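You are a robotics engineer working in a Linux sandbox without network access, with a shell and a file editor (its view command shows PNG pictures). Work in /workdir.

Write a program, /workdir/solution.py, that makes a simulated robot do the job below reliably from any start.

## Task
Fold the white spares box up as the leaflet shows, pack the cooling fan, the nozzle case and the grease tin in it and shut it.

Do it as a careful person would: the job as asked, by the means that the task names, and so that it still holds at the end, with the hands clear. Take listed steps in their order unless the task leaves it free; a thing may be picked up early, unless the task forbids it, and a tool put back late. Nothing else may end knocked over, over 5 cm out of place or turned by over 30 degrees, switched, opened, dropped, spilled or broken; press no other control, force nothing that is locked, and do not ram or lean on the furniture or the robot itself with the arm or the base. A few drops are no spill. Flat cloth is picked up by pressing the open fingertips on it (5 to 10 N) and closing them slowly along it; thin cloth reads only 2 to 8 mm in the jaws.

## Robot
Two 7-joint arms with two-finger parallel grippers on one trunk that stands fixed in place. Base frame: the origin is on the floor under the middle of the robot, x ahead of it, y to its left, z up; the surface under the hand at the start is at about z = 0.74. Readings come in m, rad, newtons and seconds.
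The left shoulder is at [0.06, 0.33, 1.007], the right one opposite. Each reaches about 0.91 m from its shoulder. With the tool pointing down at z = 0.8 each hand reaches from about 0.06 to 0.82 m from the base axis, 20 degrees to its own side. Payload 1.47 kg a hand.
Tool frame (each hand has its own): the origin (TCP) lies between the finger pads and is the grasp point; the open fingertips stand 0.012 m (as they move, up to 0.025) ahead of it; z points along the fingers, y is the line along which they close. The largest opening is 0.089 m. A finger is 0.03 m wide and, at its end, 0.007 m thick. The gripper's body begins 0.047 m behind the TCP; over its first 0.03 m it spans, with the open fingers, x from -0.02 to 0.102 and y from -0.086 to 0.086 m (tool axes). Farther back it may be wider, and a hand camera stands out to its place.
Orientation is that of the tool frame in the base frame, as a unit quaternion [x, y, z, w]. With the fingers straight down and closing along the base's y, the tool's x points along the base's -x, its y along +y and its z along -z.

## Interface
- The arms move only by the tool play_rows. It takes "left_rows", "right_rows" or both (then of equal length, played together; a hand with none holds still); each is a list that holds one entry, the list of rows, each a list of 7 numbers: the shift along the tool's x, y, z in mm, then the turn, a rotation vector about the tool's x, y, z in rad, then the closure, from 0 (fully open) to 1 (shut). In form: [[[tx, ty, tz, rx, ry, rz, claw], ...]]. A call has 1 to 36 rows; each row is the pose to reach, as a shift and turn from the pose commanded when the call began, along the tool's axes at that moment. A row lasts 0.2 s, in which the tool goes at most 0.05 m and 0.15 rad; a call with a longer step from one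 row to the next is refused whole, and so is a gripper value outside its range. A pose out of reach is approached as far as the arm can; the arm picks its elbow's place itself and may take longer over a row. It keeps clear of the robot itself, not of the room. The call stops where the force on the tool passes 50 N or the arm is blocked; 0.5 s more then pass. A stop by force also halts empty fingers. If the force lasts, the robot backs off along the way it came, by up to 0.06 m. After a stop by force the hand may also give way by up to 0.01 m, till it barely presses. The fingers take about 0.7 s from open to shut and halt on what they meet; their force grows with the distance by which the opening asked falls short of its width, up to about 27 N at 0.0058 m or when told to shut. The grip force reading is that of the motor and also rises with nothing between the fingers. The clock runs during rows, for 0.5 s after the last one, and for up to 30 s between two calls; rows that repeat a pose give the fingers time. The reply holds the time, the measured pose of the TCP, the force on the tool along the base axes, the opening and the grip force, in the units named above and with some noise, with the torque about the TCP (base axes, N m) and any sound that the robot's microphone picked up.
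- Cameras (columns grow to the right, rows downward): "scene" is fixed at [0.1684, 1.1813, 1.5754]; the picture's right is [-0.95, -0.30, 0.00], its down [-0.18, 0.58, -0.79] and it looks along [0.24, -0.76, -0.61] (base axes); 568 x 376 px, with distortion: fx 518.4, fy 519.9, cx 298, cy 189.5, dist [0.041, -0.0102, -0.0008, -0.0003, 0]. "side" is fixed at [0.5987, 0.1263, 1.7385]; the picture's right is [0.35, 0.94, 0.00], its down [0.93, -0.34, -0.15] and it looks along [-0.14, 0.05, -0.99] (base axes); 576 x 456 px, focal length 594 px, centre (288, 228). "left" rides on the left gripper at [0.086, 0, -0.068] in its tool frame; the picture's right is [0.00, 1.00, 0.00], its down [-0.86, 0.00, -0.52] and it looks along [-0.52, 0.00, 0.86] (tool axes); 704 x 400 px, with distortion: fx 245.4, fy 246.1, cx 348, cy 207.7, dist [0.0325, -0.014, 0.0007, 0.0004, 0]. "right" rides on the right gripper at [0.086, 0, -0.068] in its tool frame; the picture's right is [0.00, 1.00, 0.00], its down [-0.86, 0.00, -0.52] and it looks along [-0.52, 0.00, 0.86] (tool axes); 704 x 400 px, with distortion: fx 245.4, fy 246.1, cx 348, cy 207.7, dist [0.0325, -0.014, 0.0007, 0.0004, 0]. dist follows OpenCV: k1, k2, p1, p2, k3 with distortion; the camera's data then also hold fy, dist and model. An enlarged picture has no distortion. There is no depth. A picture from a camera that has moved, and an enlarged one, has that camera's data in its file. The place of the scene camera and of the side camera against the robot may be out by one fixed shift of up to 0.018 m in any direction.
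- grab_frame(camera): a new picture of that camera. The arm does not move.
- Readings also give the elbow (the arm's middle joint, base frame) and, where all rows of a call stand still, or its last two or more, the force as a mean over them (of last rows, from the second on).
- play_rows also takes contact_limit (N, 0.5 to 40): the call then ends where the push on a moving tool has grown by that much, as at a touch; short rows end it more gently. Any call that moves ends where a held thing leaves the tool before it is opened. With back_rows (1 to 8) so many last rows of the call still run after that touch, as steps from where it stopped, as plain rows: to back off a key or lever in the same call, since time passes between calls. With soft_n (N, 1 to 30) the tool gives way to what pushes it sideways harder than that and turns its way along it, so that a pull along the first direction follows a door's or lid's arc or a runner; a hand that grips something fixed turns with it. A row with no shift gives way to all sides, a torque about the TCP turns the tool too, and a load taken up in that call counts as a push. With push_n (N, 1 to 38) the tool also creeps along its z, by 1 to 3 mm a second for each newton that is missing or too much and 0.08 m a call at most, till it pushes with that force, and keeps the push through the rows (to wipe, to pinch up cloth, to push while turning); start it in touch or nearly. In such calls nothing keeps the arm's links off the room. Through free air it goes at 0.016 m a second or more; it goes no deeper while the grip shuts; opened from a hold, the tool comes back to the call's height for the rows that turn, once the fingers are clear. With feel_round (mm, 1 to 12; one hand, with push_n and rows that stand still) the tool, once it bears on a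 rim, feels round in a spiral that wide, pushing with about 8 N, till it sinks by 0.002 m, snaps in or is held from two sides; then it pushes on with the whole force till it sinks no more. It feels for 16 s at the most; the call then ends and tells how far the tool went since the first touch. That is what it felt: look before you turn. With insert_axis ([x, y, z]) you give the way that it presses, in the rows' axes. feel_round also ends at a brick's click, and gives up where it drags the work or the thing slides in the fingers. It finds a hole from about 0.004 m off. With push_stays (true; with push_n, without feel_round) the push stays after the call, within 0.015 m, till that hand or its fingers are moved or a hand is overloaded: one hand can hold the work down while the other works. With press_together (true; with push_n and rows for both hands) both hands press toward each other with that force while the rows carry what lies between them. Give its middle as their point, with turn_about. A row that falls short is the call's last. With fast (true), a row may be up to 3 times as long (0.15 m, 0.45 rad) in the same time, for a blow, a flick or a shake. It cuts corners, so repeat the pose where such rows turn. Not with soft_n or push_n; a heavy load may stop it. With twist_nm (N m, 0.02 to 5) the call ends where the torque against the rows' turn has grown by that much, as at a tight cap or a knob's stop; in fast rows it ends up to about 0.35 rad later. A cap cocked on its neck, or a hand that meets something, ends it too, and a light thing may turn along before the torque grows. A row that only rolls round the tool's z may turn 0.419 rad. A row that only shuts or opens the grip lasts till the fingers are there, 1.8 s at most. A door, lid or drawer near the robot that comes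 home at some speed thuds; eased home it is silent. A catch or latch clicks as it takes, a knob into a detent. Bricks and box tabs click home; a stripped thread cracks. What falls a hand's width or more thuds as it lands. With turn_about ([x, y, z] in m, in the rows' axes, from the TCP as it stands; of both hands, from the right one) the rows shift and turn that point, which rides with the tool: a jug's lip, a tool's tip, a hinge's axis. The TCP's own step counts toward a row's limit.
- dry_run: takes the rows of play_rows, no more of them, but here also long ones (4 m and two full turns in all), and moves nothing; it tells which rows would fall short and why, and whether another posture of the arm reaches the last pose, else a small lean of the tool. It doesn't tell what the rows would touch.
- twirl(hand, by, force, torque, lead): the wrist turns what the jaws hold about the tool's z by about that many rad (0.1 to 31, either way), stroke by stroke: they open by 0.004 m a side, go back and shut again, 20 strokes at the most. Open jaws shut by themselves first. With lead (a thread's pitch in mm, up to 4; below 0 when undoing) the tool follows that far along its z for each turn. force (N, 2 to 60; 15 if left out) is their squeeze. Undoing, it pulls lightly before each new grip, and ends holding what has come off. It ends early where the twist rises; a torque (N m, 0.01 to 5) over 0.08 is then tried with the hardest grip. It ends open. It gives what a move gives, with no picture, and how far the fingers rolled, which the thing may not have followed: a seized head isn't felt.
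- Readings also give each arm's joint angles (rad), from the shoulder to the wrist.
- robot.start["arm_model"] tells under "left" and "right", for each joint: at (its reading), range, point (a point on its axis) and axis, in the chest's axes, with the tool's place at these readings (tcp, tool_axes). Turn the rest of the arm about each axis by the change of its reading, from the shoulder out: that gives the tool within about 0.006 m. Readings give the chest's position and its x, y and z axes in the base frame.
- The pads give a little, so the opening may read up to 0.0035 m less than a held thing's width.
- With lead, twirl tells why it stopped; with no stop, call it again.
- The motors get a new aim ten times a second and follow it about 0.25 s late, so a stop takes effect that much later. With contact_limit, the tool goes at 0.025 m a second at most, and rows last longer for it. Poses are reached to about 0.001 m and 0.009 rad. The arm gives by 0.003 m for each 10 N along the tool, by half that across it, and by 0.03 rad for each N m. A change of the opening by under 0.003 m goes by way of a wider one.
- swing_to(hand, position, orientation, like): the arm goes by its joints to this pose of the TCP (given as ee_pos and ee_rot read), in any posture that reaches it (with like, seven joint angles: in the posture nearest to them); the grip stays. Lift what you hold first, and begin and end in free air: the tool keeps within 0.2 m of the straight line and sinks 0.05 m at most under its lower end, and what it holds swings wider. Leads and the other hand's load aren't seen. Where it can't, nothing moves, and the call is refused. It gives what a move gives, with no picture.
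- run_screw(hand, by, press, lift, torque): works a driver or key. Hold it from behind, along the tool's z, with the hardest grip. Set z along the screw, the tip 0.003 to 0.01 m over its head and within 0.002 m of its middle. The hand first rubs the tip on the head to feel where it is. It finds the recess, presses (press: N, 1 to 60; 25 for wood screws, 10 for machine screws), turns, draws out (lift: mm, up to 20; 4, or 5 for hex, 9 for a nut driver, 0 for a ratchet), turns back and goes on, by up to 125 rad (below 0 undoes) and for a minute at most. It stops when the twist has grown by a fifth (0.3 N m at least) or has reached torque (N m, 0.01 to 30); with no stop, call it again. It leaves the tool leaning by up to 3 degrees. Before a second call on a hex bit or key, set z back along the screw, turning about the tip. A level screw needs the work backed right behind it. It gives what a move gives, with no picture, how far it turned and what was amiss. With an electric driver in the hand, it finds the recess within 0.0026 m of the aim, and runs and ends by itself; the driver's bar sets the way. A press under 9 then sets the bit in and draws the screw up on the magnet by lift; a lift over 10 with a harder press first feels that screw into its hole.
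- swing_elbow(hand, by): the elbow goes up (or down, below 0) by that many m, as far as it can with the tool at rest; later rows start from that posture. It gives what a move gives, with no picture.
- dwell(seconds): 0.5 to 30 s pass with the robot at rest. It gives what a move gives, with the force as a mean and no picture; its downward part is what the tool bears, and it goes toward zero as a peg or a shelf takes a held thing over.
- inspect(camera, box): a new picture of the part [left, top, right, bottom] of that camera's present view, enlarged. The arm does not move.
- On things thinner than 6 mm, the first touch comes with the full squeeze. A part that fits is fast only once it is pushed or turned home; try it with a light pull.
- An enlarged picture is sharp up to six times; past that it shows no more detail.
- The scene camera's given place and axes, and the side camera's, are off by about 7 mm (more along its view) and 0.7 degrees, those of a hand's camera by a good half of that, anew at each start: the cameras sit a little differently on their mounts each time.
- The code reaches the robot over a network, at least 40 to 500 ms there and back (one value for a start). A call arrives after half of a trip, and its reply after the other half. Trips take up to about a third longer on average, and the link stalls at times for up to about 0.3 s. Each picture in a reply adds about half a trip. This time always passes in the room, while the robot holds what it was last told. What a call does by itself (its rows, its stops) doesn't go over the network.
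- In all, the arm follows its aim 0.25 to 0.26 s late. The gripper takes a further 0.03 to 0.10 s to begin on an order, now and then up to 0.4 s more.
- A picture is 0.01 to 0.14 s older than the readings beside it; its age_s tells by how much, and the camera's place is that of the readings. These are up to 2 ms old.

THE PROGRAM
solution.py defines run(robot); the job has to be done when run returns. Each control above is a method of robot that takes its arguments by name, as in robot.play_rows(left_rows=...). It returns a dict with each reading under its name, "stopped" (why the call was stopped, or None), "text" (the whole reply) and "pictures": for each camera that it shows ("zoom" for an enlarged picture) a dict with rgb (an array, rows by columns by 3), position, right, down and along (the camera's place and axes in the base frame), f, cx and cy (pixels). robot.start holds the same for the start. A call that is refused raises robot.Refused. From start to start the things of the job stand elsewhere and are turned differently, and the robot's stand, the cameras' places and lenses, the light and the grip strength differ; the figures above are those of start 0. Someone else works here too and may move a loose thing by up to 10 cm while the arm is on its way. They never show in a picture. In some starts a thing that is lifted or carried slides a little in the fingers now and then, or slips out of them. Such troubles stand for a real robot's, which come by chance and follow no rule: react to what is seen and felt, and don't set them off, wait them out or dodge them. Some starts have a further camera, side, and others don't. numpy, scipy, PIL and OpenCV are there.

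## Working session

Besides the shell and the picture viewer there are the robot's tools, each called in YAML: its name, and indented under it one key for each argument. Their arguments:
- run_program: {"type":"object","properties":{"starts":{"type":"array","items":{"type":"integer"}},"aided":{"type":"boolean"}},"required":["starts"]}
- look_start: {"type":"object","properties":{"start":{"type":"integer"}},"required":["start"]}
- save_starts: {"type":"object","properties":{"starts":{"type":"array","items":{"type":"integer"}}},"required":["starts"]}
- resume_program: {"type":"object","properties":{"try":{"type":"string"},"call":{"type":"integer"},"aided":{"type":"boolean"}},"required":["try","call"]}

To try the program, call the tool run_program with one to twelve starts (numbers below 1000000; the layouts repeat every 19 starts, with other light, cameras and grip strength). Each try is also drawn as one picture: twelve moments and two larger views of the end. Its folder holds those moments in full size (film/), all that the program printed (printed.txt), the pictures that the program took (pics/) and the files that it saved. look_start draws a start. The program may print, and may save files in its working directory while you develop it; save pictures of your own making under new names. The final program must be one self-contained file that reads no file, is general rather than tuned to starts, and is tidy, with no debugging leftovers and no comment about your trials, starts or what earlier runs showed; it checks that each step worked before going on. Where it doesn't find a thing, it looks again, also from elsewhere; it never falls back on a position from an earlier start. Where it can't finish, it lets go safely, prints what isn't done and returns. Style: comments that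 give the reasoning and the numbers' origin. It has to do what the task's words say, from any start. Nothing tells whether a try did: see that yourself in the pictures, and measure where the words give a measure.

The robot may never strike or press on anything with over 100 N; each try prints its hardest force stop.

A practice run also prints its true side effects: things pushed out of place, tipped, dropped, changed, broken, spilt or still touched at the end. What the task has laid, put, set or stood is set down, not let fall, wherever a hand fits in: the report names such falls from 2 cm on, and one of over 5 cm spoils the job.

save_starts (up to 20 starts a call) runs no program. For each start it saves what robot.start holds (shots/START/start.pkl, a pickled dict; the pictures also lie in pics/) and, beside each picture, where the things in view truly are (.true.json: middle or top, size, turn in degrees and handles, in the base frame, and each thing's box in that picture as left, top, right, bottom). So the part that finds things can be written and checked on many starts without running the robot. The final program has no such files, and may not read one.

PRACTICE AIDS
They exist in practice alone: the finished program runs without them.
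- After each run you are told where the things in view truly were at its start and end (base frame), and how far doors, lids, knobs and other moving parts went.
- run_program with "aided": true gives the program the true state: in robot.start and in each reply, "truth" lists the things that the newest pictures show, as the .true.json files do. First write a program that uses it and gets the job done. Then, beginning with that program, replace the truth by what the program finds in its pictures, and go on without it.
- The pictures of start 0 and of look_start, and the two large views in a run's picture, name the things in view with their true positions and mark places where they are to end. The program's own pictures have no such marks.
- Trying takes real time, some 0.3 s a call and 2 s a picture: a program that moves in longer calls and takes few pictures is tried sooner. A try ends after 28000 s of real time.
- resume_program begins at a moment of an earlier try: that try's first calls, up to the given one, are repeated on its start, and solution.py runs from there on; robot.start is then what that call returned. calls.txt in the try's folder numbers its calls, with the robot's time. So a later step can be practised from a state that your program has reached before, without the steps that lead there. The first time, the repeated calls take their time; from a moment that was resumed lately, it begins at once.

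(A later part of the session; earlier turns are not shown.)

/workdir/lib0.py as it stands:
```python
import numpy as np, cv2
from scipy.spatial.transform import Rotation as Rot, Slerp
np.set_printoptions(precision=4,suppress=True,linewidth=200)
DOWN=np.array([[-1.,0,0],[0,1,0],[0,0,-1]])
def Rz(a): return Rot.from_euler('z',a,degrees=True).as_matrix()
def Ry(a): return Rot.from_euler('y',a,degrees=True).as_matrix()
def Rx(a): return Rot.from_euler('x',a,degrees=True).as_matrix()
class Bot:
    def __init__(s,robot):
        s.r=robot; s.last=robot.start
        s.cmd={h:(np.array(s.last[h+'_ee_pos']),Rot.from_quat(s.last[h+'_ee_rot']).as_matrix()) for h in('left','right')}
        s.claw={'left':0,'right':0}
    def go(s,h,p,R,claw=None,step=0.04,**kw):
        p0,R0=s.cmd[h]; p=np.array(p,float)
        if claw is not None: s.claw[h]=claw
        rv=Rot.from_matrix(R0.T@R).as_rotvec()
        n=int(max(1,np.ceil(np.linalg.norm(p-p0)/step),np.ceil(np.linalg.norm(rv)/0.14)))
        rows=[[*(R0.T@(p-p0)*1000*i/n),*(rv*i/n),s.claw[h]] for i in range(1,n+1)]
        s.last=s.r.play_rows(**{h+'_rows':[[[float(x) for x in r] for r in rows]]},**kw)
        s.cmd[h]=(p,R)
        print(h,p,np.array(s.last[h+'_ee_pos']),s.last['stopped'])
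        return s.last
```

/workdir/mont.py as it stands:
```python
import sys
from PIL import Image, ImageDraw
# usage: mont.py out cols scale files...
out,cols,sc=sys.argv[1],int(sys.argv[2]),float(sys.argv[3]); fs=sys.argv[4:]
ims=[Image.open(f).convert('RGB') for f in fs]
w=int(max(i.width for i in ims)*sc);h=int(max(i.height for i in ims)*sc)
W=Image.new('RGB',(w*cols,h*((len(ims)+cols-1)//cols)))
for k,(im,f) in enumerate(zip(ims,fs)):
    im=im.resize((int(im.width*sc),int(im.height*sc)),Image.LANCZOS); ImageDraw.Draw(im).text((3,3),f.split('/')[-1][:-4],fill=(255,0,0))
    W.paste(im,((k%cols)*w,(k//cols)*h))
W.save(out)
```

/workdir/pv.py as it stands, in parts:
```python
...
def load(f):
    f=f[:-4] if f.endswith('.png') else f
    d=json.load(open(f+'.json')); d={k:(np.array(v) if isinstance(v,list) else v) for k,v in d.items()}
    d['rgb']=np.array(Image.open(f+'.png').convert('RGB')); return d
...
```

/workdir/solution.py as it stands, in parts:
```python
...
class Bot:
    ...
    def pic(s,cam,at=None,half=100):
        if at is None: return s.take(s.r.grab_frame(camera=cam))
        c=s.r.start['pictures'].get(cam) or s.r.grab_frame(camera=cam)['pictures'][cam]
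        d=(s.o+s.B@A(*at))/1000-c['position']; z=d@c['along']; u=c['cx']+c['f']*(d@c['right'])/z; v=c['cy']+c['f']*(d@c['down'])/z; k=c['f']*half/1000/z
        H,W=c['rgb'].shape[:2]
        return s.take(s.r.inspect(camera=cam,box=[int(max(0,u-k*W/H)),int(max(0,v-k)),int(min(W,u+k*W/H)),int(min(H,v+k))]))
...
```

View /workdir/v/a.png

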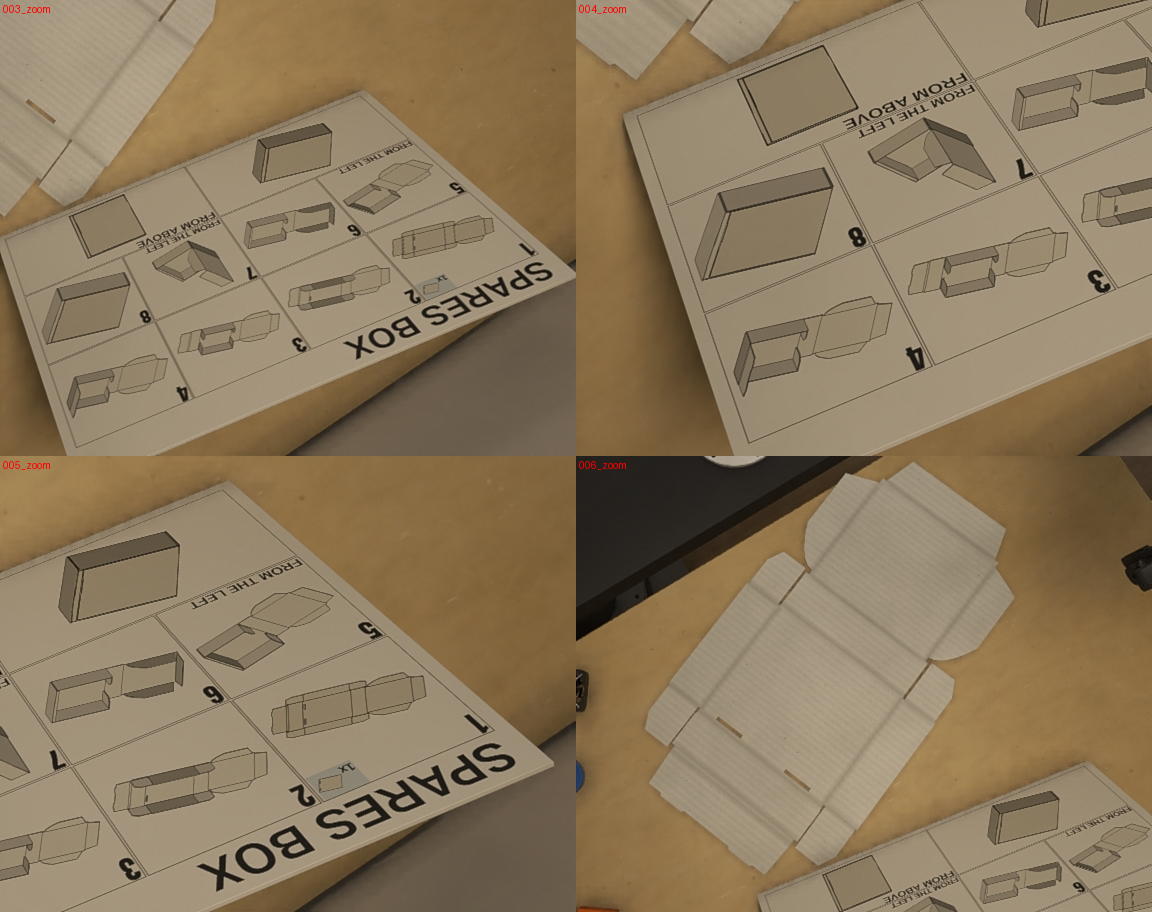

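```bash
cd /workdir; sed -n '/^def run/,$p' runs/020_start14/solution.py; cat runs/020_start14/printed.txt | head -50; python -c "import mujoco" ; which gcc g++ cc; python - <<'E'
import pickle
s=pickle.load(open('shots/14/start.pkl','rb'))
print(s.keys()); print(s['arm_model'])
E
```

```text
def run(robot):
    b=Bot(robot); b.box()
    RL=ori(-90,35,90)
    b.swing('left',(0,40,150),RL)
    b.hold('left',at((0,40,11),RL,(0,0,-13)),RL,0,30)
    b.go('left',b.pose('left')[0]+[-6,0,0],step=1.5,hold=4,push_n=35,push_stays=True,insert_axis=[float(x) for x in RL.T@[0,0,-1]])
    R0=ori(-90)
    RR=lambda be,L,ps: Rz(ps)@Ry(-be)@Rx(L)@R0
    q=R0.T@A(-44.5,15,13.7)
    e=lambda: b.pose('right')[0]+b.pose('right')[1]@q
    def ep(pts,step=40,**kw):
        b.path('right',[(at(p,R,q),R) for p,R in pts],quiet=True,hold=5,step=step,**kw)
        a=b.T['left side']['now'];F=b.force('right')
        print(e(),F,a,'Ft %.1f Fr %.1f'%(-F@[sind(a),0,cosd(a)],-F@[cosd(a),0,-sind(a)]),b.T['']['centre'],b.T['']['tilt'],b.force('left'),b.last['stopped'] or '')
    y=-20; R=RR(4,-2,-3)
    b.swing('right',at((-147,y,80),R,q),R)
    ep([((-147,y,4),R)])
    b.go('right',at((-147,y,-3),R,q),R,contact_limit=2,step=1); z=e()[2]; print(e())
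    ep([((-135,y,z),R)],step=2)
    def rel(d,R,n=3):
        ep([(e()+d,R)],step=max(1,np.linalg.norm(d)/n))
    rel([0.3,0,8],R)
    rel([0,0,0],RR(4,10,0))
    rel([0.5,0,2],RR(20,13,0))
    rel([1,0,3],RR(35,18,0))
    b.pic('scene',(-100,0,20))
    for k in range(8):
        rel([2+k,0,3],RR(35,18,0))
    rel([-45,0,-20],RR(35,18,0))
    b.take(robot.dwell(seconds=5)); b.angles()
    b.pic('scene',(-100,0,20))
swing left [ -0.2  40.2 149.5] [1.646, -0.586, -1.466, 2.381, 0.038, 0.764, -1.503]
left want [ 0.2 32.7  1.3] at [ 0.9 32.1  0.1] F [-6.7  2.  30.3] [-0.2 -0.2  0.5] w 89.4
left want [-5.1 32.1  0.1] at [-0.1 32.1 -0.1] F [-0.3  0.8 33.9] [ 0.8 -0.3  0.5] w 89.4
swing right [-102.8  -38.2   70.5] [2.129, 0.995, -1.396, 1.953, 1.005, 1.178, 2.051]
[-147.2  -19.6    2.2] [-0.3 -0.1 -0.6] 0.1 Ft 0.6 Fr 0.3 [0.462, 0.122, 0.741] 0 [-1.8  0.7 35.1] 
right want [-102.6  -37.8  -13. ] at [-103.4  -38.3   -8.8] F [-1.   0.  35.4] [-0.   0.1  0.1] w 88.8 stopped in row 4 (right hand): the force on the tool changed by as muc
[-147.8  -20.6    1.3]
[-139.7  -19.5    1.1] [-8.3 -1.9  3.1] 0.1 Ft -3.1 Fr 8.3 [0.462, 0.122, 0.741] 0 [-1.3  0.3 34.8] 
[-139.1  -19.5    6.2] [-7.7 -1.4 -0.2] 6.1 Ft 1.0 Fr 7.6 [0.462, 0.122, 0.741] 0 [-0.2 -0.9 35.7] 
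[-139.2  -19.3    6.9] [-8.6 -1.9 -2.2] 4.2 Ft 2.8 Fr 8.4 [0.463, 0.122, 0.741] 0 [-0.2  0.1 35.1] 
[-139.8  -19.8    9.1] [-9.9 -1.6  0.1] 5.0 Ft 0.8 Fr 9.9 [0.464, 0.122, 0.741] 0 [ 0.1  0.4 34.7] 
[-140.1  -19.5   11.3] [-11.2  -2.4  -0.9] 8.2 Ft 2.5 Fr 11.0 [0.465, 0.122, 0.741] 0 [ 1.2 -0.7 33.6] 
[-138.5  -19.6   14.4] [-11.5  -2.   -2. ] 11.7 Ft 4.3 Fr 10.8 [0.465, 0.122, 0.741] 0 [ 1.6 -0.4 34.1] 
[-136.5  -19.7   17.1] [-12.3  -2.2  -1.1] 15.6 Ft 4.4 Fr 11.5 [0.466, 0.123, 0.741] 0 [ 1.8 -0.3 33.2] 
[-130.6  -18.5   21.3] [-9.  -0.5 -0.4] 25.8 Ft 4.3 Fr 7.9 [0.466, 0.123, 0.741] 0 [ 2.6 -1.  32.9] 
[-123.1  -18.5   25.2] [-4.5  1.3 -1. ] 36.6 Ft 3.5 Fr 3.0 [0.466, 0.123, 0.741] 0 [ 0.7  0.1 33.9] 
[-117.2  -18.9   27.9] [-4.4  0.8 -1.7] 44.5 Ft 4.3 Fr 1.9 [0.466, 0.123, 0.741] 0 [ 1.4 -0.5 33.2] 
[-109.7  -19.1   31.2] [-4.5  0.5 -2.3] 54.2 Ft 5.0 Fr 0.7 [0.467, 0.123, 0.741] 0 [ 1.  -0.8 33. ] 
[-102.8  -18.9   34.4] [-6.6 -0.6 -0.7] 67.7 Ft 6.3 Fr 1.8 [0.467, 0.123, 0.741] 0 [ 1.  -0.2 33.2] 
[-92.8 -18.6  36.5] [-5.6 -0.3 -1.4] 88.2 Ft 5.6 Fr -1.2 [0.467, 0.123, 0.741] 0 [ 1.7 -1.3 32.8] 
[-133.   -20.6   18.3] [ 0.9 -0.1 -0.5] 44.1 Ft -0.3 Fr -1.0 [0.467, 0.123, 0.741] 0 [-0.2 -0.6 33.8] 
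    {'ls': 44} [0.467, 0.123, 0.741] -4.0 0
dict_keys(['stopped', 'text', 'clock', 'left_ee_pos', 'left_ee_rot', 'left_ft_force', 'left_moment', 'left_grip_width', 'left_grip_force', 'left_joint angles', 'left_elbow', 'right_ee_pos', 'right_ee_rot', 'right_ft_force', 'right_moment', 'right_grip_width', 'right_grip_force', 'right_joint angles', 'right_elbow', 'chest position', 'chest axes', 'pictures', 'arm_model'])
{'left': {'at': [1.80764, -0.57386, -1.30149, 2.05268, -0.57299, 1.30655, -2.41972], 'range': [[-3.05433, 3.05433], [-2.02458, 2.05949], [-3.05433, 3.05433], [-0.05236, 3.15905], [-3.05433, 3.05433], [-1.65806, 3.10669], [-3.05433, 3.05433]], 'point': [[0.06, 0.33, 0.0], [0.06, 0.33, 0.0], [0.0973, 0.4846, 0.2461], [0.1438, 0.4614, 0.2536], [0.4325, 0.2633, 0.227], [0.4325, 0.2633, 0.227], [0.4896, 0.2131, 0.13]], 'axis': [[0.0, 0.0, -1.0], [0.9721, -0.2346, 0.0], [-0.1274, -0.5278, -0.8398], [0.4486, 0.7245, -0.5234], [-0.7248, 0.6375, 0.2612], [0.6604, 0.7509, 0.0], [0.0, 0.0, 1.0]], 'slides': [False, False, False, False, False, False, False], 'tcp': [0.4896, 0.2131, -0.0198], 'tool_axes': [[-1.0, -0.0004, 0.0], [-0.0004, 1.0, 0.0], [0.0, 0.0, -1.0]]}, 'right': {'at': [1.49557, -0.38485, -0.87982, 1.97013, -0.2974, 1.42942, -2.44503], 'range': [[-3.05433, 3.05433], [-2.02458, 2.05949], [-3.05433, 3.05433], [-0.05236, 3.15905], [-3.05433, 3.05433], [-1.65806, 3.10669], [-3.05433, 3.05433]], 'point': [[0.06, -0.33, 0.0], [0.06, -0.33, 0.0], [0.0517, -0.4397, 0.2716], [0.0944, -0.4118, 0.2841], [0.3771, -0.205, 0.3096], [0.3771, -0.205, 0.3096], [0.4356, -0.1563, 0.2127]], 'axis': [[0.0, 0.0, 1.0], [-0.9972, 0.0751, 0.0], [-0.0282, -0.3743, 0.9269], [-0.5819, 0.7601, 0.2892], [0.7598, 0.6349, -0.14], [-0.6414, 0.7672, -0.0009], [0.0014, -0.0001, -1.0]], 'slides':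 [False, False, False, False, False, False, False], 'tcp': [0.4358, -0.1563, 0.0629], 'tool_axes': [[-1.0, 0.0003, -0.0014], [0.0003, 1.0, -0.0001], [0.0014, -0.0001, -1.0]]}}which: no gcc in (/usr/local/sbin:/usr/local/bin:/usr/sbin:/usr/bin:/sbin:/bin)
which: no g++ in (/usr/local/sbin:/usr/local/bin:/usr/sbin:/usr/bin:/sbin:/bin)
which: no cc in (/usr/local/sbin:/usr/local/bin:/usr/sbin:/usr/bin:/sbin:/bin)
```

```bash
cd /workdir; cat truth_dump.py; python truth_dump.py 2>&1 | head -40; diff lib0.py lib1.py | head -40
```

```text
import json,glob,pickle,numpy as np
np.set_printoptions(precision=4,suppress=True,linewidth=200)
for s in range(19):
    T={}
    for f in glob.glob(f'shots/{s}/pics/*.true.json'):
        for t in json.load(open(f))['things']: T[t['name']]=t
    d=pickle.load(open(f'shots/{s}/start.pkl','rb'))
    b=T['white spares box']
    print(s,b['centre'],b['size'],b['yaw'],T.get('white spares box inside',{}).get('size'),'|',*[(n[:3],T[n]['centre'][:2],T[n]['size'],T[n]['yaw']) for n in('cooling fan','nozzle case','grease tin') if n in T], d['chest position'],list(d['pictures']))
    if s in(0,1,8):
        a=np.radians(b['yaw']);R=np.array([[np.cos(a),np.sin(a),0],[-np.sin(a),np.cos(a),0],[0,0,1]])
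        for n,t in T.items():
            if 'pivot' in t: print('   ',n[16:].ljust(20),'c',R@(np.array(t['centre'])-b['centre']),'p',R@(np.array(t['pivot'])-b['centre']),'ax',(R@t['axis']).round(1),[R@(np.array(h)-b['centre']) for h in t.get('handles',[])],t['shut_open'])
    print('   ',[n for n in T if 'white' not in n])
0 [0.535, 0.269, 0.741] [0.183, 0.163, 0.003] 14.0 [0.156, 0.126] | ('coo', [0.458, 0.011], [0.05, 0.05, 0.02], 165.0) ('noz', [0.419, -0.096], [0.078, 0.046, 0.02], 26.0) ('gre', [0.587, -0.072], [0.045, 0.045, 0.02], -88.0) [0.0, 0.0002, 1.0073] ['scene', 'right', 'left', 'side']
     left back ear       c [-0.1155  0.1071  0.    ] p [-0.1162  0.0795  0.    ] ax [ 1. -0.  0.] [array([-0.1053,  0.1273,  0.    ])] [90.0, 0.0]
     left side           c [-0.1162  0.0011  0.    ] p [-0.0914  0.0012  0.    ] ax [0. 1. 0.] [] [90.0, 0.0]
     back wall           c [0.0007 0.106  0.    ] p [-0.0001  0.0825  0.    ] ax [ 1. -0.  0.] [] [90.0, 0.0]
     left lid wing       c [-0.1049  0.2117  0.    ] p [-0.0862  0.208   0.    ] ax [0. 1. 0.] [array([-0.1187,  0.2223,  0.    ])] [90.0, 0.0]
     left front ear      c [-0.1173 -0.1068  0.    ] p [-0.1171 -0.077   0.    ] ax [-1.  0.  0.] [array([-0.1074, -0.1289,  0.    ])] [90.0, 0.0]
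     lid                 c [0.0013 0.2079 0.    ] p [0.0006 0.1307 0.    ] ax [ 1. -0.  0.] [] [90.0, 0.0]
     front wall          c [-0.0007 -0.106   0.    ] p [-0.0007 -0.0812  0.    ] ax [-1.  0.  0.] [] [90.0, 0.0]
     wall top            c [-0.0014 -0.1336  0.    ] p [-0.0016 -0.1305  0.    ] ax [-1.  0.  0.] [] [90.0, 0.0]
     right back ear      c [0.1159 0.1051 0.    ] p [0.1173 0.0779 0.    ] ax [ 1. -0.  0.] [array([0.112 , 0.1267, 0.    ])] [90.0, 0.0]
     right side          c [ 0.1164 -0.0002  0.    ] p [ 0.0917 -0.0002  0.    ] ax [-0. -1.  0.] [] [90.0, 0.0]
     inner wall          c [-0.0011 -0.1615  0.    ] p [-0.0011 -0.1368  0.    ] ax [-1.  0.  0.] [array([-0.0021, -0.1778,  0.    ])] [90.0, 0.0]
    ['cooling fan', 'nozzle case', 'grease tin']
1 [0.416, 0.174, 0.741] [0.183, 0.163, 0.003] -18.0 [0.156, 0.126] | ('coo', [0.593, -0.062], [0.05, 0.05, 0.02], -159.0) ('noz', [0.4, -0.119], [0.078, 0.046, 0.02], 39.0) ('gre', [0.296, -0.165], [0.045, 0.045, 0.02], -157.0) [0.0, 0.0, 1.0069] ['scene', 'right', 'left', 'side']
     right side          c [ 0.116  -0.0012  0.    ] p [ 0.0917 -0.0007  0.    ] ax [-0. -1.  0.] [] [90.0, 0.0]
     front wall          c [-0.0011 -0.1066  0.    ] p [-0.0006 -0.0822  0.    ] ax [-1.  0.  0.] [] [90.0, 0.0]
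     wall top            c [-0.0004 -0.1347  0.    ] p [-0.0007 -0.1306  0.    ] ax [-1.  0.  0.] [] [90.0, 0.0]
     right front ear     c [ 0.1152 -0.1087  0.    ] p [ 0.1161 -0.079   0.    ] ax [-1.  0.  0.] [array([ 0.111 , -0.1311,  0.    ])] [90.0, 0.0]
     back wall           c [0.0002 0.1063 0.    ] p [-0.     0.081  0.   ] ax [ 1. -0.  0.] [] [90.0, 0.0]
     inner wall          c [-0.0009 -0.1622  0.    ] p [-0.0004 -0.1379  0.    ] ax [-1.  0.  0.] [array([-0.001, -0.178,  0.   ])] [90.0, 0.0]
     left side           c [-0.1167 -0.0001  0.    ] p [-0.0914 -0.0003  0.    ] ax [0. 1. 0.] [] [90.0, 0.0]
     right back ear      c [0.1162 0.1051 0.    ] p [0.117  0.0769 0.    ] ax [ 1. -0.  0.] [array([0.1126, 0.126 , 0.    ])] [90.0, 0.0]
     left front ear      c [-0.1166 -0.1073  0.    ] p [-0.1176 -0.0782  0.    ] ax [-1.  0.  0.] [array([-0.1069, -0.1304,  0.    ])] [90.0, 0.0]
     left back ear       c [-0.1156  0.1065  0.    ] p [-0.117   0.0787  0.    ] ax [ 1. -0.  0.] [array([-0.1053,  0.1267,  0.    ])] [90.0, 0.0]
     lid                 c [0.0009 0.2074 0.    ] p [0.0007 0.1306 0.    ] ax [ 1. -0.  0.] [] [90.0, 0.0]
    ['cooling fan', 'nozzle case', 'grease tin']
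2 [0.405, 0.212, 0.741] [0.183, 0.163, 0.003] 21.0 [0.156, 0.126] | ('coo', [0.244, -0.019], [0.05, 0.05, 0.02], -126.0) ('noz', [0.512, -0.135], [0.078, 0.046, 0.02], 144.0) ('gre', [0.332, -0.07], [0.045, 0.045, 0.02], -63.0) [0.0001, -0.0001, 1.0071] ['scene', 'right', 'left', 'side']
    ['cooling fan', 'nozzle case', 'grease tin', 'leaflet']
3 [0.534, 0.033, 0.741] [0.183, 0.163, 0.003] 8.0 [0.156, 0.126] | ('coo', [0.575, -0.216], [0.05, 0.05, 0.02], 9.0) ('noz', [0.407, -0.176], [0.078, 0.046, 0.02], 15.0) ('gre', [0.728, -0.105], [0.045, 0.045, 0.02], 44.0) [0.0, 0.0001, 1.007] ['scene', 'right', 'left', 'side']
    ['cooling fan', 'nozzle case', 'grease tin']
4 [0.469, 0.116, 0.741] [0.183, 0.163, 0.003] 38.0 [0.156, 0.126] | ('coo', [0.387, -0.103], [0.05, 0.05, 0.02], -36.0) ('noz', [0.515, -0.176], [0.078, 0.046, 0.02], -35.0) ('gre', [0.638, -0.088], [0.045, 0.045, 0.02], 43.0) [-0.0, -0.0001, 1.007] ['scene', 'right', 'left', 'side']
    ['cooling fan', 'nozzle case', 'grease tin']
5 [0.569, -0.021, 0.741] [0.183, 0.163, 0.003] -1.0 [0.156, 0.126] | ('coo', [0.386, -0.23], [0.05, 0.05, 0.02], 165.0) ('noz', [0.691, -0.26], [0.078, 0.046, 0.02], 52.0) ('gre', [0.457, -0.285], [0.045, 0.045, 0.02], 176.0) [-0.0, -0.0001, 1.007] ['scene', 'right', 'left', 'side']
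    ['cooling fan', 'nozzle case', 'grease tin']
6 [0.409, 0.208, 0.741] [0.183, 0.163, 0.003] 7.0 [0.156, 0.126] | ('coo', [0.272, -0.102], [0.05, 0.05, 0.02], 169.0) ('noz', [0.393, -0.054], [0.078, 0.046, 0.02], 1.0) ('gre', [0.56, -0.118], [0.045, 0.045, 0.02], 163.0) [0.0001, 0.0, 1.007] ['scene', 'right', 'left', 'side']
    ['cooling fan', 'nozzle case', 'grease tin']
7 [0.358, 0.106, 0.741] [0.183, 0.163, 0.003] -19.0 [0.156, 0.126] | ('coo', [0.328, -0.163], [0.05, 0.05, 0.02], -169.0) ('noz', [0.463, -0.193], [0.078, 0.046, 0.02], -66.0) ('gre', [0.553, -0.102], [0.045, 0.045, 0.02], 126.0) [-0.0001, 0.0002, 1.0068] ['scene', 'right', 'left', 'side']
    ['cooling fan', 'nozzle case', 'grease tin']
8 [0.446, -0.035, 0.741] [0.183, 0.163, 0.003] 3.0 [0.156, 0.126] | ('coo', [0.356, -0.276], [0.05, 0.05, 0.02], -43.0) ('noz', [0.448, -0.292], [0.078, 0.046, 0.02], 125.0) ('gre', [0.632, -0.3], [0.045, 0.045, 0.02], 163.0) [0.0001, -0.0, 1.0071] ['scene', 'right', 'left', 'side']
     back wall           c [0.0006 0.1061 0.    ] p [0.0003 0.0821 0.    ] ax [ 1. -0.  0.] [] [90.0, 0.0]
2,4c2,3
< from scipy.spatial.transform import Rotation as Rot, Slerp
< np.set_printoptions(precision=4,suppress=True,linewidth=200)
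< DOWN=np.array([[-1.,0,0],[0,1,0],[0,0,-1]])
---
> from scipy.spatial.transform import Rotation as Rot
> np.set_printoptions(precision=1,suppress=True,linewidth=200)
7a7,16
> DOWN=np.diag([1.,-1,-1])   # tool x along +x
> def A(*v): return np.array(v,float)
> def cosd(a): return np.cos(np.radians(a))
> def sind(a): return np.sin(np.radians(a))
> def ori(cam,lean=0,to=0):
>     """camera side toward azimuth cam; hand's body leans by `lean` toward azimuth `to`"""
>     return Rz(to)@Ry(lean)@Rz(cam-to)@DOWN
> def tipz(claw):
>     w=89*(1-claw)/2
>     return 25.-(42*np.sqrt(1-(7/42)**2)-np.sqrt(42**2-(w-7)**2))*13/22.5 if False else np.interp(claw,[0,.25,.5,.75,1],[12,18.3,22.3,24.5,25])
8a18
>     """all in mm, in the frame s.o (origin), s.B (axes); poses are of the closed tip point (TCP+25 z)"""
10,21c20,53
<         s.r=robot; s.last=robot.start
<         s.cmd={h:(np.array(s.last[h+'_ee_pos']),Rot.from_quat(s.last[h+'_ee_rot']).as_matrix()) for h in('left','right')}
<         s.claw={'left':0,'right':0}
<     def go(s,h,p,R,claw=None,step=0.04,**kw):
<         p0,R0=s.cmd[h]; p=np.array(p,float)
<         if claw is not None: s.claw[h]=claw
<         rv=Rot.from_matrix(R0.T@R).as_rotvec()
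<         n=int(max(1,np.ceil(np.linalg.norm(p-p0)/step),np.ceil(np.linalg.norm(rv)/0.14)))
<         rows=[[*(R0.T@(p-p0)*1000*i/n),*(rv*i/n),s.claw[h]] for i in range(1,n+1)]
<         s.last=s.r.play_rows(**{h+'_rows':[[[float(x) for x in r] for r in rows]]},**kw)
<         s.cmd[h]=(p,R)
<         print(h,p,np.array(s.last[h+'_ee_pos']),s.last['stopped'])
---
>         s.r=robot; s.last=robot.start; s.o=A(0,0,0); s.B=np.eye(3)
>         s.claw={h:float(np.clip(1-s.last[h+'_grip_width']/0.089,0,1)) for h in('left','right')}
>         for h in s.claw:
>             if s.claw[h]>0.9: s.claw[h]=1.
>             if s.claw[h]<0.03: s.claw[h]=0.
>         s.T={}
```

```bash
cd /workdir; python -c "import mujoco; print(mujoco.__version__)"; python -m pip list 2>/dev/null | head -60; cat runs/020_start14/calls.txt | head -30
```

```text
3.10.0
1 1.9 s swing_to
2 3.7 s play_rows
3 5.9 s play_rows
4 8.1 s play_rows
5 10.3 s play_rows
6 16.1 s swing_to
7 18.9 s play_rows
8 20.3 s play_rows
9 23.3 s play_rows
10 25.7 s play_rows
11 29.7 s play_rows
12 35.7 s play_rows
13 41.5 s play_rows
14 41.6 s inspect
15 44.3 s play_rows
16 46.7 s play_rows
17 49.1 s play_rows
18 51.6 s play_rows
19 54.0 s play_rows
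20 56.4 s play_rows
21 58.8 s play_rows
22 61.2 s play_rows
23 63.8 s play_rows
24 69.4 s dwell
25 69.5 s inspect
```

```bash
cd /workdir; python - <<'E'
import importlib.metadata as m
print(sorted((d.metadata['Name'],d.version) for d in m.distributions()))
E
```

```text
[('PyOpenGL', '3.1.10'), ('absl-py', '2.2.2'), ('etils', '1.12.0'), ('fsspec', '2024.12.0'), ('glfw', '2.10.0'), ('importlib_resources', '6.4.4'), ('mujoco', '3.10.0'), ('numpy', '2.3.5'), ('opencv-python-headless', '4.12.0.88'), ('pillow', '12.3.0'), ('scipy', '1.16.1'), ('typing_extensions', '4.15.0'), ('zipp', '3.21.0')]
```

```bash
cd /workdir; cat > t3.py <<'E'
import json,glob,pickle,numpy as np
np.set_printoptions(precision=0,suppress=True,linewidth=200)
for s in range(19):
    T={}
    for f in glob.glob(f'shots/{s}/pics/*.true.json'):
        for t in json.load(open(f))['things']: T[t['name']]=t
    b=T['white spares box']; a=np.radians(b['yaw']);R=np.array([[np.cos(a),np.sin(a)],[-np.sin(a),np.cos(a)]])
    tb=lambda p:R@(np.array(p[:2])-b['centre'][:2])*1000
    o=[tb(T[n]['centre']) for n in('cooling fan','nozzle case','grease tin')]
    l=T.get('leaflet'); e=''
    if l:
        c=np.radians(l['yaw']);u=np.array([np.cos(c),np.sin(c)]);v=np.array([-u[1],u[0]])
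        if v[0]>0:v=-v
        P=[tb(np.array(l['centre'][:2])+v*l['size'][1]/2+k*u*.21) for k in(-1,1)]
        e=(l['centre'][:2],l['yaw'],*P)
    print(s,b['centre'][:2],b['yaw'],*o,'|',*e)
E
python t3.py; python mont.py v/a.png 4 0.62 shots/{0,1,2,3,4,5,6,7,8,9,10,11,12,13,15,16,17,18}/pics/000_scene.png
```

```text
0 [0.535, 0.269] 14.0 [-137. -232.] [-201. -326.] [ -32. -343.] |
1 [0.416, 0.174] -18.0 [ 241. -170.] [  75. -284.] [  -9. -359.] |
2 [0.405, 0.212] 21.0 [-233. -158.] [ -24. -362.] [-169. -237.] | [0.695, 0.239] -100.0 [306. 151.] [  90. -209.]
3 [0.534, 0.033] 8.0 [   6. -252.] [-155. -189.] [ 173. -164.] |
4 [0.469, 0.116] 38.0 [-199. -122.] [-144. -258.] [   8. -265.] |
5 [0.569, -0.021] -1.0 [-179. -212.] [ 126. -237.] [-107. -266.] |
6 [0.409, 0.208] 7.0 [-174. -291.] [ -48. -258.] [ 110. -342.] |
7 [0.358, 0.106] -19.0 [  59. -264.] [ 197. -249.] [ 252. -133.] |
8 [0.446, -0.035] 3.0 [-102. -236.] [ -11. -257.] [ 172. -274.] |
9 [0.387, 0.178] -4.0 [ -32. -324.] [  82. -295.] [ 151. -210.] | [0.737, 0.184] -86.0 [224. 225.] [ 282. -191.]
10 [0.481, 0.195] -12.0 [ -66. -248.] [ 183. -274.] [  77. -276.] |
11 [0.421, 0.008] 1.0 [  24. -226.] [-111. -227.] [ 196. -169.] | [0.703, 0.144] -89.0 [188. 341.] [188. -79.]
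12 [0.482, 0.215] 0.0 [-196. -386.] [-170. -304.] [  45. -343.] |
13 [0.37, 0.273] -36.0 [ 115. -315.] [ 348. -208.] [ 200. -198.] | [0.742, 0.233] -95.0 [134. 317.] [350. -43.]
14 [0.462, 0.122] -5.0 [-169. -207.] [  63. -274.] [ -79. -285.] | [0.737, 0.273] -99.0 [179. 391.] [150. -28.]
15 [0.355, 0.133] -4.0 [ -29. -297.] [ 165. -226.] [239. -86.] | [0.671, 0.297] -82.0 [166. 371.] [253. -40.]
16 [0.371, 0.209] 17.0 [-177. -333.] [ -36. -324.] [-189. -205.] | [0.695, 0.274] -76.0 [243. 182.] [ 221. -237.]
17 [0.4, 0.061] 17.0 [ -60. -310.] [  73. -255.] [-143. -155.] |
18 [0.49, 0.075] 5.0 [ -63. -246.] [ 237. -141.] [ 163. -183.] | [0.886, 0.295] -96.0 [359. 409.] [279.  -3.]
```

View /workdir/v/a.png

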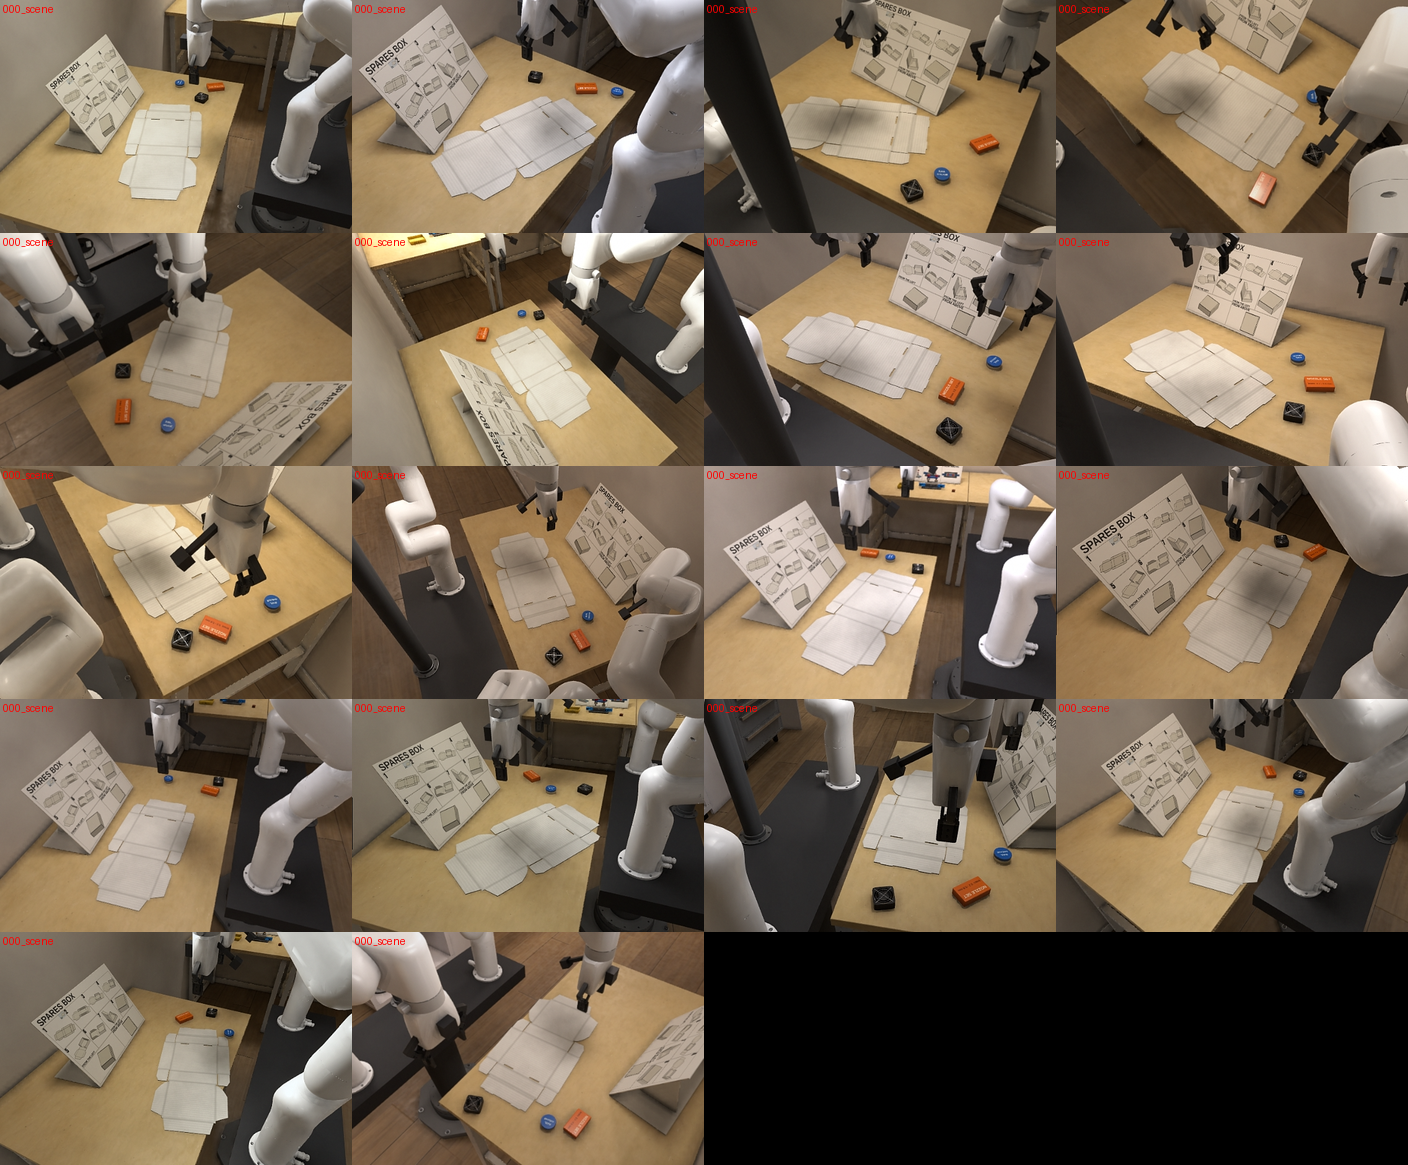

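```bash
mkdir -p /workdir/src; cd /workdir; cat > src/a_base.py <<'E'
import numpy as np
import cv2
from scipy.spatial.transform import Rotation

# ---------------------------------------------------------------------------------------------
# Poses. Lengths are in mm and angles in degrees throughout; a pose is a 4 x 4 matrix.
# ---------------------------------------------------------------------------------------------


def sin(a):
    return np.sin(np.radians(a))


def cos(a):
    return np.cos(np.radians(a))


def vec(*v):
    return np.array(v, float)


def shift(x=0.0, y=0.0, z=0.0):
    pose = np.eye(4)
    pose[:3, 3] = x, y, z
    return pose


def turn(axis, angle):
    pose = np.eye(4)
    pose[:3, :3] = Rotation.from_euler(axis, angle, degrees=True).as_matrix()
    return pose


inv = np.linalg.inv


def apply(pose, points):
    return np.asarray(points, float) @ pose[:3, :3].T + pose[:3, 3]


def facing(camera, lean=0.0, toward=0.0):
    """Fingers down, the hand's camera on the side `camera`, the wrist leaning to the side `toward`."""
    return turn('z', toward) @ turn('y', lean) @ turn('z', camera - toward) @ turn('x', 180)


def put(point, attitude, tool_point):
    """The tool pose with that attitude which has `tool_point` (tool frame) at `point`."""
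    return shift(*point) @ attitude @ shift(*(-np.asarray(tool_point, float)))


# ---------------------------------------------------------------------------------------------
# The arms
# ---------------------------------------------------------------------------------------------
OPEN = 89.0


def tip_z(gap):
    """How far the fingertips stand ahead of the TCP: they swing from 25 (shut) to 12 (open)."""
    return np.interp(gap, np.linspace(0, OPEN, 5), [25.0, 24.5, 22.3, 18.3, 12.0])


def tip(gap=0.0, finger=0, across=0.0):
    """A point on the fingertips: the middle (finger 0) or the end of a pad (finger -1 or 1)."""
    return vec(across, finger * gap / 2, tip_z(gap))


class Trouble(Exception):
    """A step that did not work."""


class Arm:
    def __init__(self, rig, side):
        self.rig, self.side = rig, side
        self.sign = 1 if side == 'left' else -1
        self.aim = self.pose
        self.gap = OPEN if self.width > 85 else self.width if self.width > 5 else 0.0

    def reading(self, name):
        return np.array(self.rig.last[f'{self.side}_{name}'], float)

    @property
    def pose(self):
        pose = shift(*self.reading('ee_pos') * 1000)
        pose[:3, :3] = Rotation.from_quat(self.reading('ee_rot')).as_matrix()
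        return pose

    @property
    def force(self):
        return self.reading('ft_force')

    @property
    def width(self):
        return float(self.reading('grip_width')) * 1000

    def steps(self, way, speed):
        """Cuts a way (poses, or pairs of pose and finger gap) into rows of 0.2 s; speed in mm/s."""
        out, here, gap = [], self.aim, self.gap
        for item in way:
            goal, new_gap = item if isinstance(item, tuple) else (item, gap)
            move = inv(here) @ goal
            spin = Rotation.from_matrix(move[:3, :3]).as_rotvec()
            angle = np.linalg.norm(spin)
            n = int(np.ceil(max(1, np.linalg.norm(move[:3, 3]) / (0.2 * speed) - 1e-6, angle / 0.13)))
            for k in np.arange(1, n + 1) / n:
                part = shift(*move[:3, 3] * k)
                part[:3, :3] = Rotation.from_rotvec(spin * k).as_matrix()
                out.append((here @ part, gap + (new_gap - gap) * k))
            here, gap = goal, new_gap
        return out

    def rows(self, steps):
        rows = []
        for pose, gap in steps:
            move = inv(self.aim) @ pose
            spin = Rotation.from_matrix(move[:3, :3]).as_rotvec()
            rows.append([float(v) for v in (*move[:3, 3], *spin, np.clip(1 - gap / OPEN, 0, 1))])
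        return [rows]

    def follow(self, way, speed=200.0, rest=0, loaded=False, push=None, **options):
        """Plays a way. Rows count from the commanded pose, which in free air is the measured one;
        `loaded` carries on from the last aim, so that a preload stays. `push` is a force vector
        in the base frame that the tool keeps up meanwhile. Returns whether it ran to its end."""
        if not loaded:
            self.aim = self.pose
        steps = self.steps(way, speed)
        steps += steps[-1:] * rest
        for first in range(0, len(steps), 36):
            part = steps[first:first + 36]
            if push is not None:
                size = float(np.linalg.norm(push))
                options.update(push_n=size, insert_axis=[float(v) for v in self.aim[:3, :3].T @ push / size])
            reply = self.rig.call('play_rows', **{f'{self.side}_rows': self.rows(part)}, **options)
            self.aim, self.gap = part[-1]
            if reply['stopped']:
                self.aim = self.pose
                return False
        return True

    def go(self, pose, gap=None, **options):
        return self.follow([(pose, self.gap if gap is None else gap)], **options)

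    def swing(self, pose, like=None):
        extra = {} if like is None else {'like': [float(q) for q in like]}
        self.rig.call('swing_to', hand=self.side, position=[float(v) for v in pose[:3, 3] / 1000],
                      orientation=[float(v) for v in Rotation.from_matrix(pose[:3, :3]).as_quat()], **extra)
        self.aim = self.pose


class Rig:
    def __init__(self, robot):
        self.robot, self.last = robot, robot.start
        self.left, self.right = Arm(self, 'left'), Arm(self, 'right')

    def call(self, name, **arguments):
        reply = getattr(self.robot, name)(**arguments)
        if 'left_ee_pos' in reply:
            self.last = reply
        return reply

E
cat > src/dev.py <<'E'

# ---- development aids ----
np.set_printoptions(precision=1,suppress=True,linewidth=200)
class Dev(Rig):
    def __init__(s,robot):
        s.T={}; Rig.__init__(s,robot); s.take(robot.start)
    def take(s,r):
        for t in r.get('truth',[]) or []: s.T[t['name'].replace('white spares box','').strip()]=t
    def call(s,name,**a):
        r=Rig.call(s,name,**a); s.take(r)
        if r.get('stopped') and 'contact_limit' not in a: print('  STOP',r['stopped'][:110])
        for l in r['text'].split('\n'):
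            if any(k in l for k in('click','thud','crack','fell short','falls short')) and not l.startswith('truth'): print('  TEXT',l[:140])
        return r
    def box(s):
        t=s.T['']; return shift(t['centre'][0]*1000,t['centre'][1]*1000,740)@turn('z',t['yaw'])
    def ang(s,n): return s.T[n]['now']
    def angles(s,tag=''):
        print(tag,'t=%.0f'%s.last['clock'],{''.join(w[0] for w in k.split()):round(t['now']) for k,t in s.T.items() if 'now' in t and abs(t['now'])>0.6},s.T['']['centre'],s.T['']['yaw'],s.T['']['tilt'])
    def see(s):
        for c in('scene','side'):
            try: s.call('grab_frame',camera=c)
            except s.robot.Refused: pass
    def pic(s,cam,at=None,half=100):
        if at is None: return s.call('grab_frame',camera=cam)
        c=s.robot.start.get('pictures',{}).get(cam) or s.call('grab_frame',camera=cam)['pictures'][cam]
        d=apply(s.box(),at)/1000-c['position']; z=d@c['along']; u=c['cx']+c['f']*(d@c['right'])/z; v=c['cy']+c['f']*(d@c['down'])/z; k=c['f']*half/1000/z
        H,W=c['rgb'].shape[:2]
        return s.call('inspect',camera=cam,box=[int(max(0,u-k*W/H)),int(max(0,v-k)),int(min(W,u+k*W/H)),int(min(H,v+k))])
    def show(s,arm,frame,q,tag='',*names):
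        print(tag,apply(inv(frame)@arm.pose,q),'F',frame[:3,:3].T@arm.force,[s.ang(n) for n in names],'w%.1f'%arm.width,s.T['']['centre'][:2],s.T['']['yaw'])
def hold(arm,box,x,y,force=30,gap=0):
    att=facing(-90*arm.sign,35,90*arm.sign); q=tip(gap,0,-15)
    arm.swing(box@put((x,y,120),att,q))
    arm.go(box@put((x,y,5),att,q),gap,rest=2)
    arm.go(arm.aim,rest=8,loaded=True,push=vec(0,0,-force),push_stays=True)
E
cat > mk.sh <<'E'
#!/bin/bash
# experiment = base + dev + stdin
cat /workdir/src/a_base.py $EXTRA /workdir/src/dev.py - > /workdir/solution.py
python -m py_compile /workdir/solution.py
E
chmod +x mk.sh; ./mk.sh <<'E'
def run(robot):
    g=Dev(robot); g.see(); box=g.box()
    hold(g.left,box,0,60); g.show(g.left,box,tip(0,0,-15),'hold')
    arm=g.right; name='left side'; W=49.5; s=-1; y=-10
    F=box@shift(-91.5,y,0)
    att=lambda be,L,ps: turn('z',s*ps)@turn('y',-be)@turn('x',-s*L)@facing(90*s)
    # camera toward -y: tool y = -x of the panel frame
    fin=1 if (att(0,0,0)[:3,1]@[1,0,0])<0 else -1
    C1=tip(OPEN,fin,-15); C2=tip(OPEN,fin,15); E=tip(OPEN,fin)
    a0=att(4,-2,4)
    arm.swing(F@put((-W-6,0,90),a0,C1))
    arm.go(F@put((-W-6,0,4),a0,C1),OPEN,rest=2); g.show(arm,F,C1,'above',name)
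    arm.go(F@put((-W-6,0,0),a0,C1),speed=10,rest=3); g.show(arm,F,C1,'down',name)
    P=F[:3,0]*7
    arm.go(arm.aim,loaded=True,rest=8,push=P); g.show(arm,F,C1,'push',name)
    c=apply(inv(F)@arm.aim,C1)
    def st(z,a,tag,q=C1,**k):
        arm.go(F@put(c+[0,0,z],a,q),loaded=True,speed=15,rest=3,push=P); g.show(arm,F,C1,tag,name); print('    C2',apply(inv(F)@arm.pose,C2))
    st(9,a0,'lift')
    st(9,att(4,14,4),'roll')
    st(9,att(15,14,0),'lean')
    st(15,att(15,14,0),'up')
    st(22,att(15,14,0),'up')
    g.pic('scene',(-100,0,20))
    st(30,att(15,14,0),'up')
    st(36,att(15,14,0),'up')
    g.angles()
E
```

```text
(no output)
```

run_program:
  starts: [11]
  aided: true

```text
start 11: the program ran to its end; ended at 31 s after 17 calls; force stops 0; side effects: spares box is still touched; picture: runs/023_start11/film.png
truly, at the start (base frame, m): white spares box middle [0.421, 0.008, 0.741], turned 1.0 degrees; cooling fan middle [0.449, -0.218, 0.75], turned 128.0 degrees; white spares box inside top [0.421, 0.01, 0.743], turned 1.0 degrees; nozzle case middle [0.314, -0.221, 0.75], turned -115.0 degrees; grease tin middle [0.62, -0.158, 0.75], turned -40.0 degrees; white spares box back wall middle [0.42, 0.114, 0.741], turned to -0.0 degrees (shut 90.0, open 0.0); white spares box right side middle [0.538, 0.009, 0.741], turned to 0.0 degrees (shut 90.0, open 0.0); white spares box right back ear middle [0.536, 0.115, 0.741], turned to 0.0 degrees (shut 90.0, open 0.0); white spares box lid middle [0.419, 0.215, 0.741], turned to 0.0 degrees (shut 90.0, open 0.0); white spares box front wall middle [0.423, -0.098, 0.741], turned to -0.0 degrees (shut 90.0, open 0.0); white spares box left side middle [0.305, 0.007, 0.741], turned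 to 0.0 degrees (shut 90.0, open 0.0); white spares box left back ear middle [0.304, 0.113, 0.741], turned to 0.0 degrees (shut 90.0, open 0.0); leaflet middle [0.703, 0.144, 0.873], turned -89.0 degrees; white spares box right lid wing middle [0.525, 0.219, 0.741], turned to 0.0 degrees (shut 90.0, open 0.0); white spares box right front ear middle [0.539, -0.098, 0.741], turned to -0.0 degrees (shut 90.0, open 0.0); white spares box wall top middle [0.423, -0.126, 0.741], turned to -0.0 degrees (shut 90.0, open 0.0)
truly, at the end (base frame, m): white spares box middle [0.427, 0.006, 0.741], turned 1.0 degrees; cooling fan middle [0.449, -0.218, 0.75], turned 128.0 degrees; white spares box inside top [0.427, 0.008, 0.743], turned 1.0 degrees; nozzle case middle [0.314, -0.221, 0.75], turned -115.0 degrees; grease tin middle [0.62, -0.158, 0.75], turned -40.0 degrees; white spares box back wall middle [0.425, 0.113, 0.742], turned to 0.3 degrees (shut 90.0, open 0.0); white spares box front wall middle [0.428, -0.1, 0.742], turned to 0.1 degrees (shut 90.0, open 0.0); white spares box wall top middle [0.429, -0.128, 0.742], turned to -0.0 degrees (shut 90.0, open 0.0); white spares box left back ear middle [0.309, 0.11, 0.742], turned to 0.1 degrees (shut 90.0, open 0.0); white spares box left side middle [0.31, 0.004, 0.742], turned to 0.1 degrees (shut 90.0, open 0.0); white spares box right back ear middle [0.541, 0.114, 0.742], turned to 0.1 degrees (shut 90.0, open 0.0); white spares box right side middle [0.543, 0.008, 0.742], turned to 0.1 degrees (shut 90.0, open 0.0); white spares box lid middle [0.423, 0.214, 0.742], turned to -0.4 degrees (shut 90.0, open 0.0); white spares box inner wall middle [0.429, -0.155, 0.742], turned to -0.0 degrees (shut 90.0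, open 0.0); white spares box left front ear middle [0.313, -0.103, 0.742], turned to -0.0 degrees (shut 90.0, open 0.0); white spares box right front ear middle [0.545, -0.099, 0.742], turned to -0.0 degrees (shut 90.0, open 0.0)
truly, parts that move: white spares box back wall turns from 90 (shut) to 0 (open) degrees: -0 at the start, -0 to 0.4 on the way, 0.3 at the end; white spares box right side turns from 90 (shut) to 0 (open) degrees: 0 at the start, 0 to 0.1 on the way, 0.1 at the end; white spares box right back ear turns from 90 (shut) to 0 (open) degrees: 0 at the start, 0 to 0.1 on the way, 0.1 at the end; white spares box lid turns from 90 (shut) to 0 (open) degrees: 0 at the start, -0.4 to 0 on the way, -0.4 at the end; white spares box front wall turns from 90 (shut) to 0 (open) degrees: -0 at the start, -0 to 0.2 on the way, 0.1 at the end; white spares box left side turns from 90 (shut) to 0 (open) degrees: 0 at the start, 0 to 8.3 on the way, 0.1 at the end; white spares box left back ear turns from 90 (shut) to 0 (open) degrees: 0 at the start, 0 to 0.1 on the way, 0.1 at the end; white spares box right lid wing turns from 90 (shut) to 0 (open) degrees: 0 at the start, 0 to 0 on the way, -0 at the end
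hold [ 1.1 60.3  1.7] F [-8.9  6.3 30. ] [] w0.1 [0.423, 0.007] 1.0
above [-56.5  -0.9   2.2] F [-0.  -0.5 -0.7] [0.1] w88.7 [0.423, 0.007] 1.0
down [-55.9   1.2   1.3] F [ 0.2  0.4 -0.1] [0.1] w88.7 [0.423, 0.007] 1.0
push [-44.5   0.6   0.6] F [-7.  -1.   2.4] [0.1] w89.2 [0.425, 0.007] 1.0
lift [-42.5   0.2   8.5] F [-6.1 -1.3 -1.9] [8.3] w88.8 [0.426, 0.006] 1.0
    C2 [-44.5 -29.7   9.6]
roll [-28.9   1.4  10.7] F [-1.4  0.5  1.5] [0.1] w88.8 [0.427, 0.006] 1.0
    C2 [-30.6 -27.7   3.4]
lean [-14.9   1.9  11.8] F [-0.3 -0.9 -0.4] [0.1] w88.8 [0.427, 0.006] 1.0
    C2 [-13.  -27.2   4.8]
up [ 0.4  2.  18. ] F [ 0.3  0.2 -0.2] [0.1] w88.8 [0.427, 0.006] 1.0
    C2 [  2.2 -27.1  11. ]
up [18.2  2.  25.1] F [ 0.2 -0.3  0. ] [0.1] w88.8 [0.427, 0.006] 1.0
    C2 [ 20.  -27.1  18.1]
up [35.8  1.9 33.2] F [-0.6  0.1  0.7] [0.1] w88.8 [0.427, 0.006] 1.0
    C2 [ 37.7 -27.2  26.2]
up [49.7  2.  39.4] F [-0.  -0.3  0.1] [0.1] w88.8 [0.427, 0.006] 1.0
    C2 [ 51.5 -27.1  32.4]
 t=31 {} [0.427, 0.006, 0.741] 1.0 0
```

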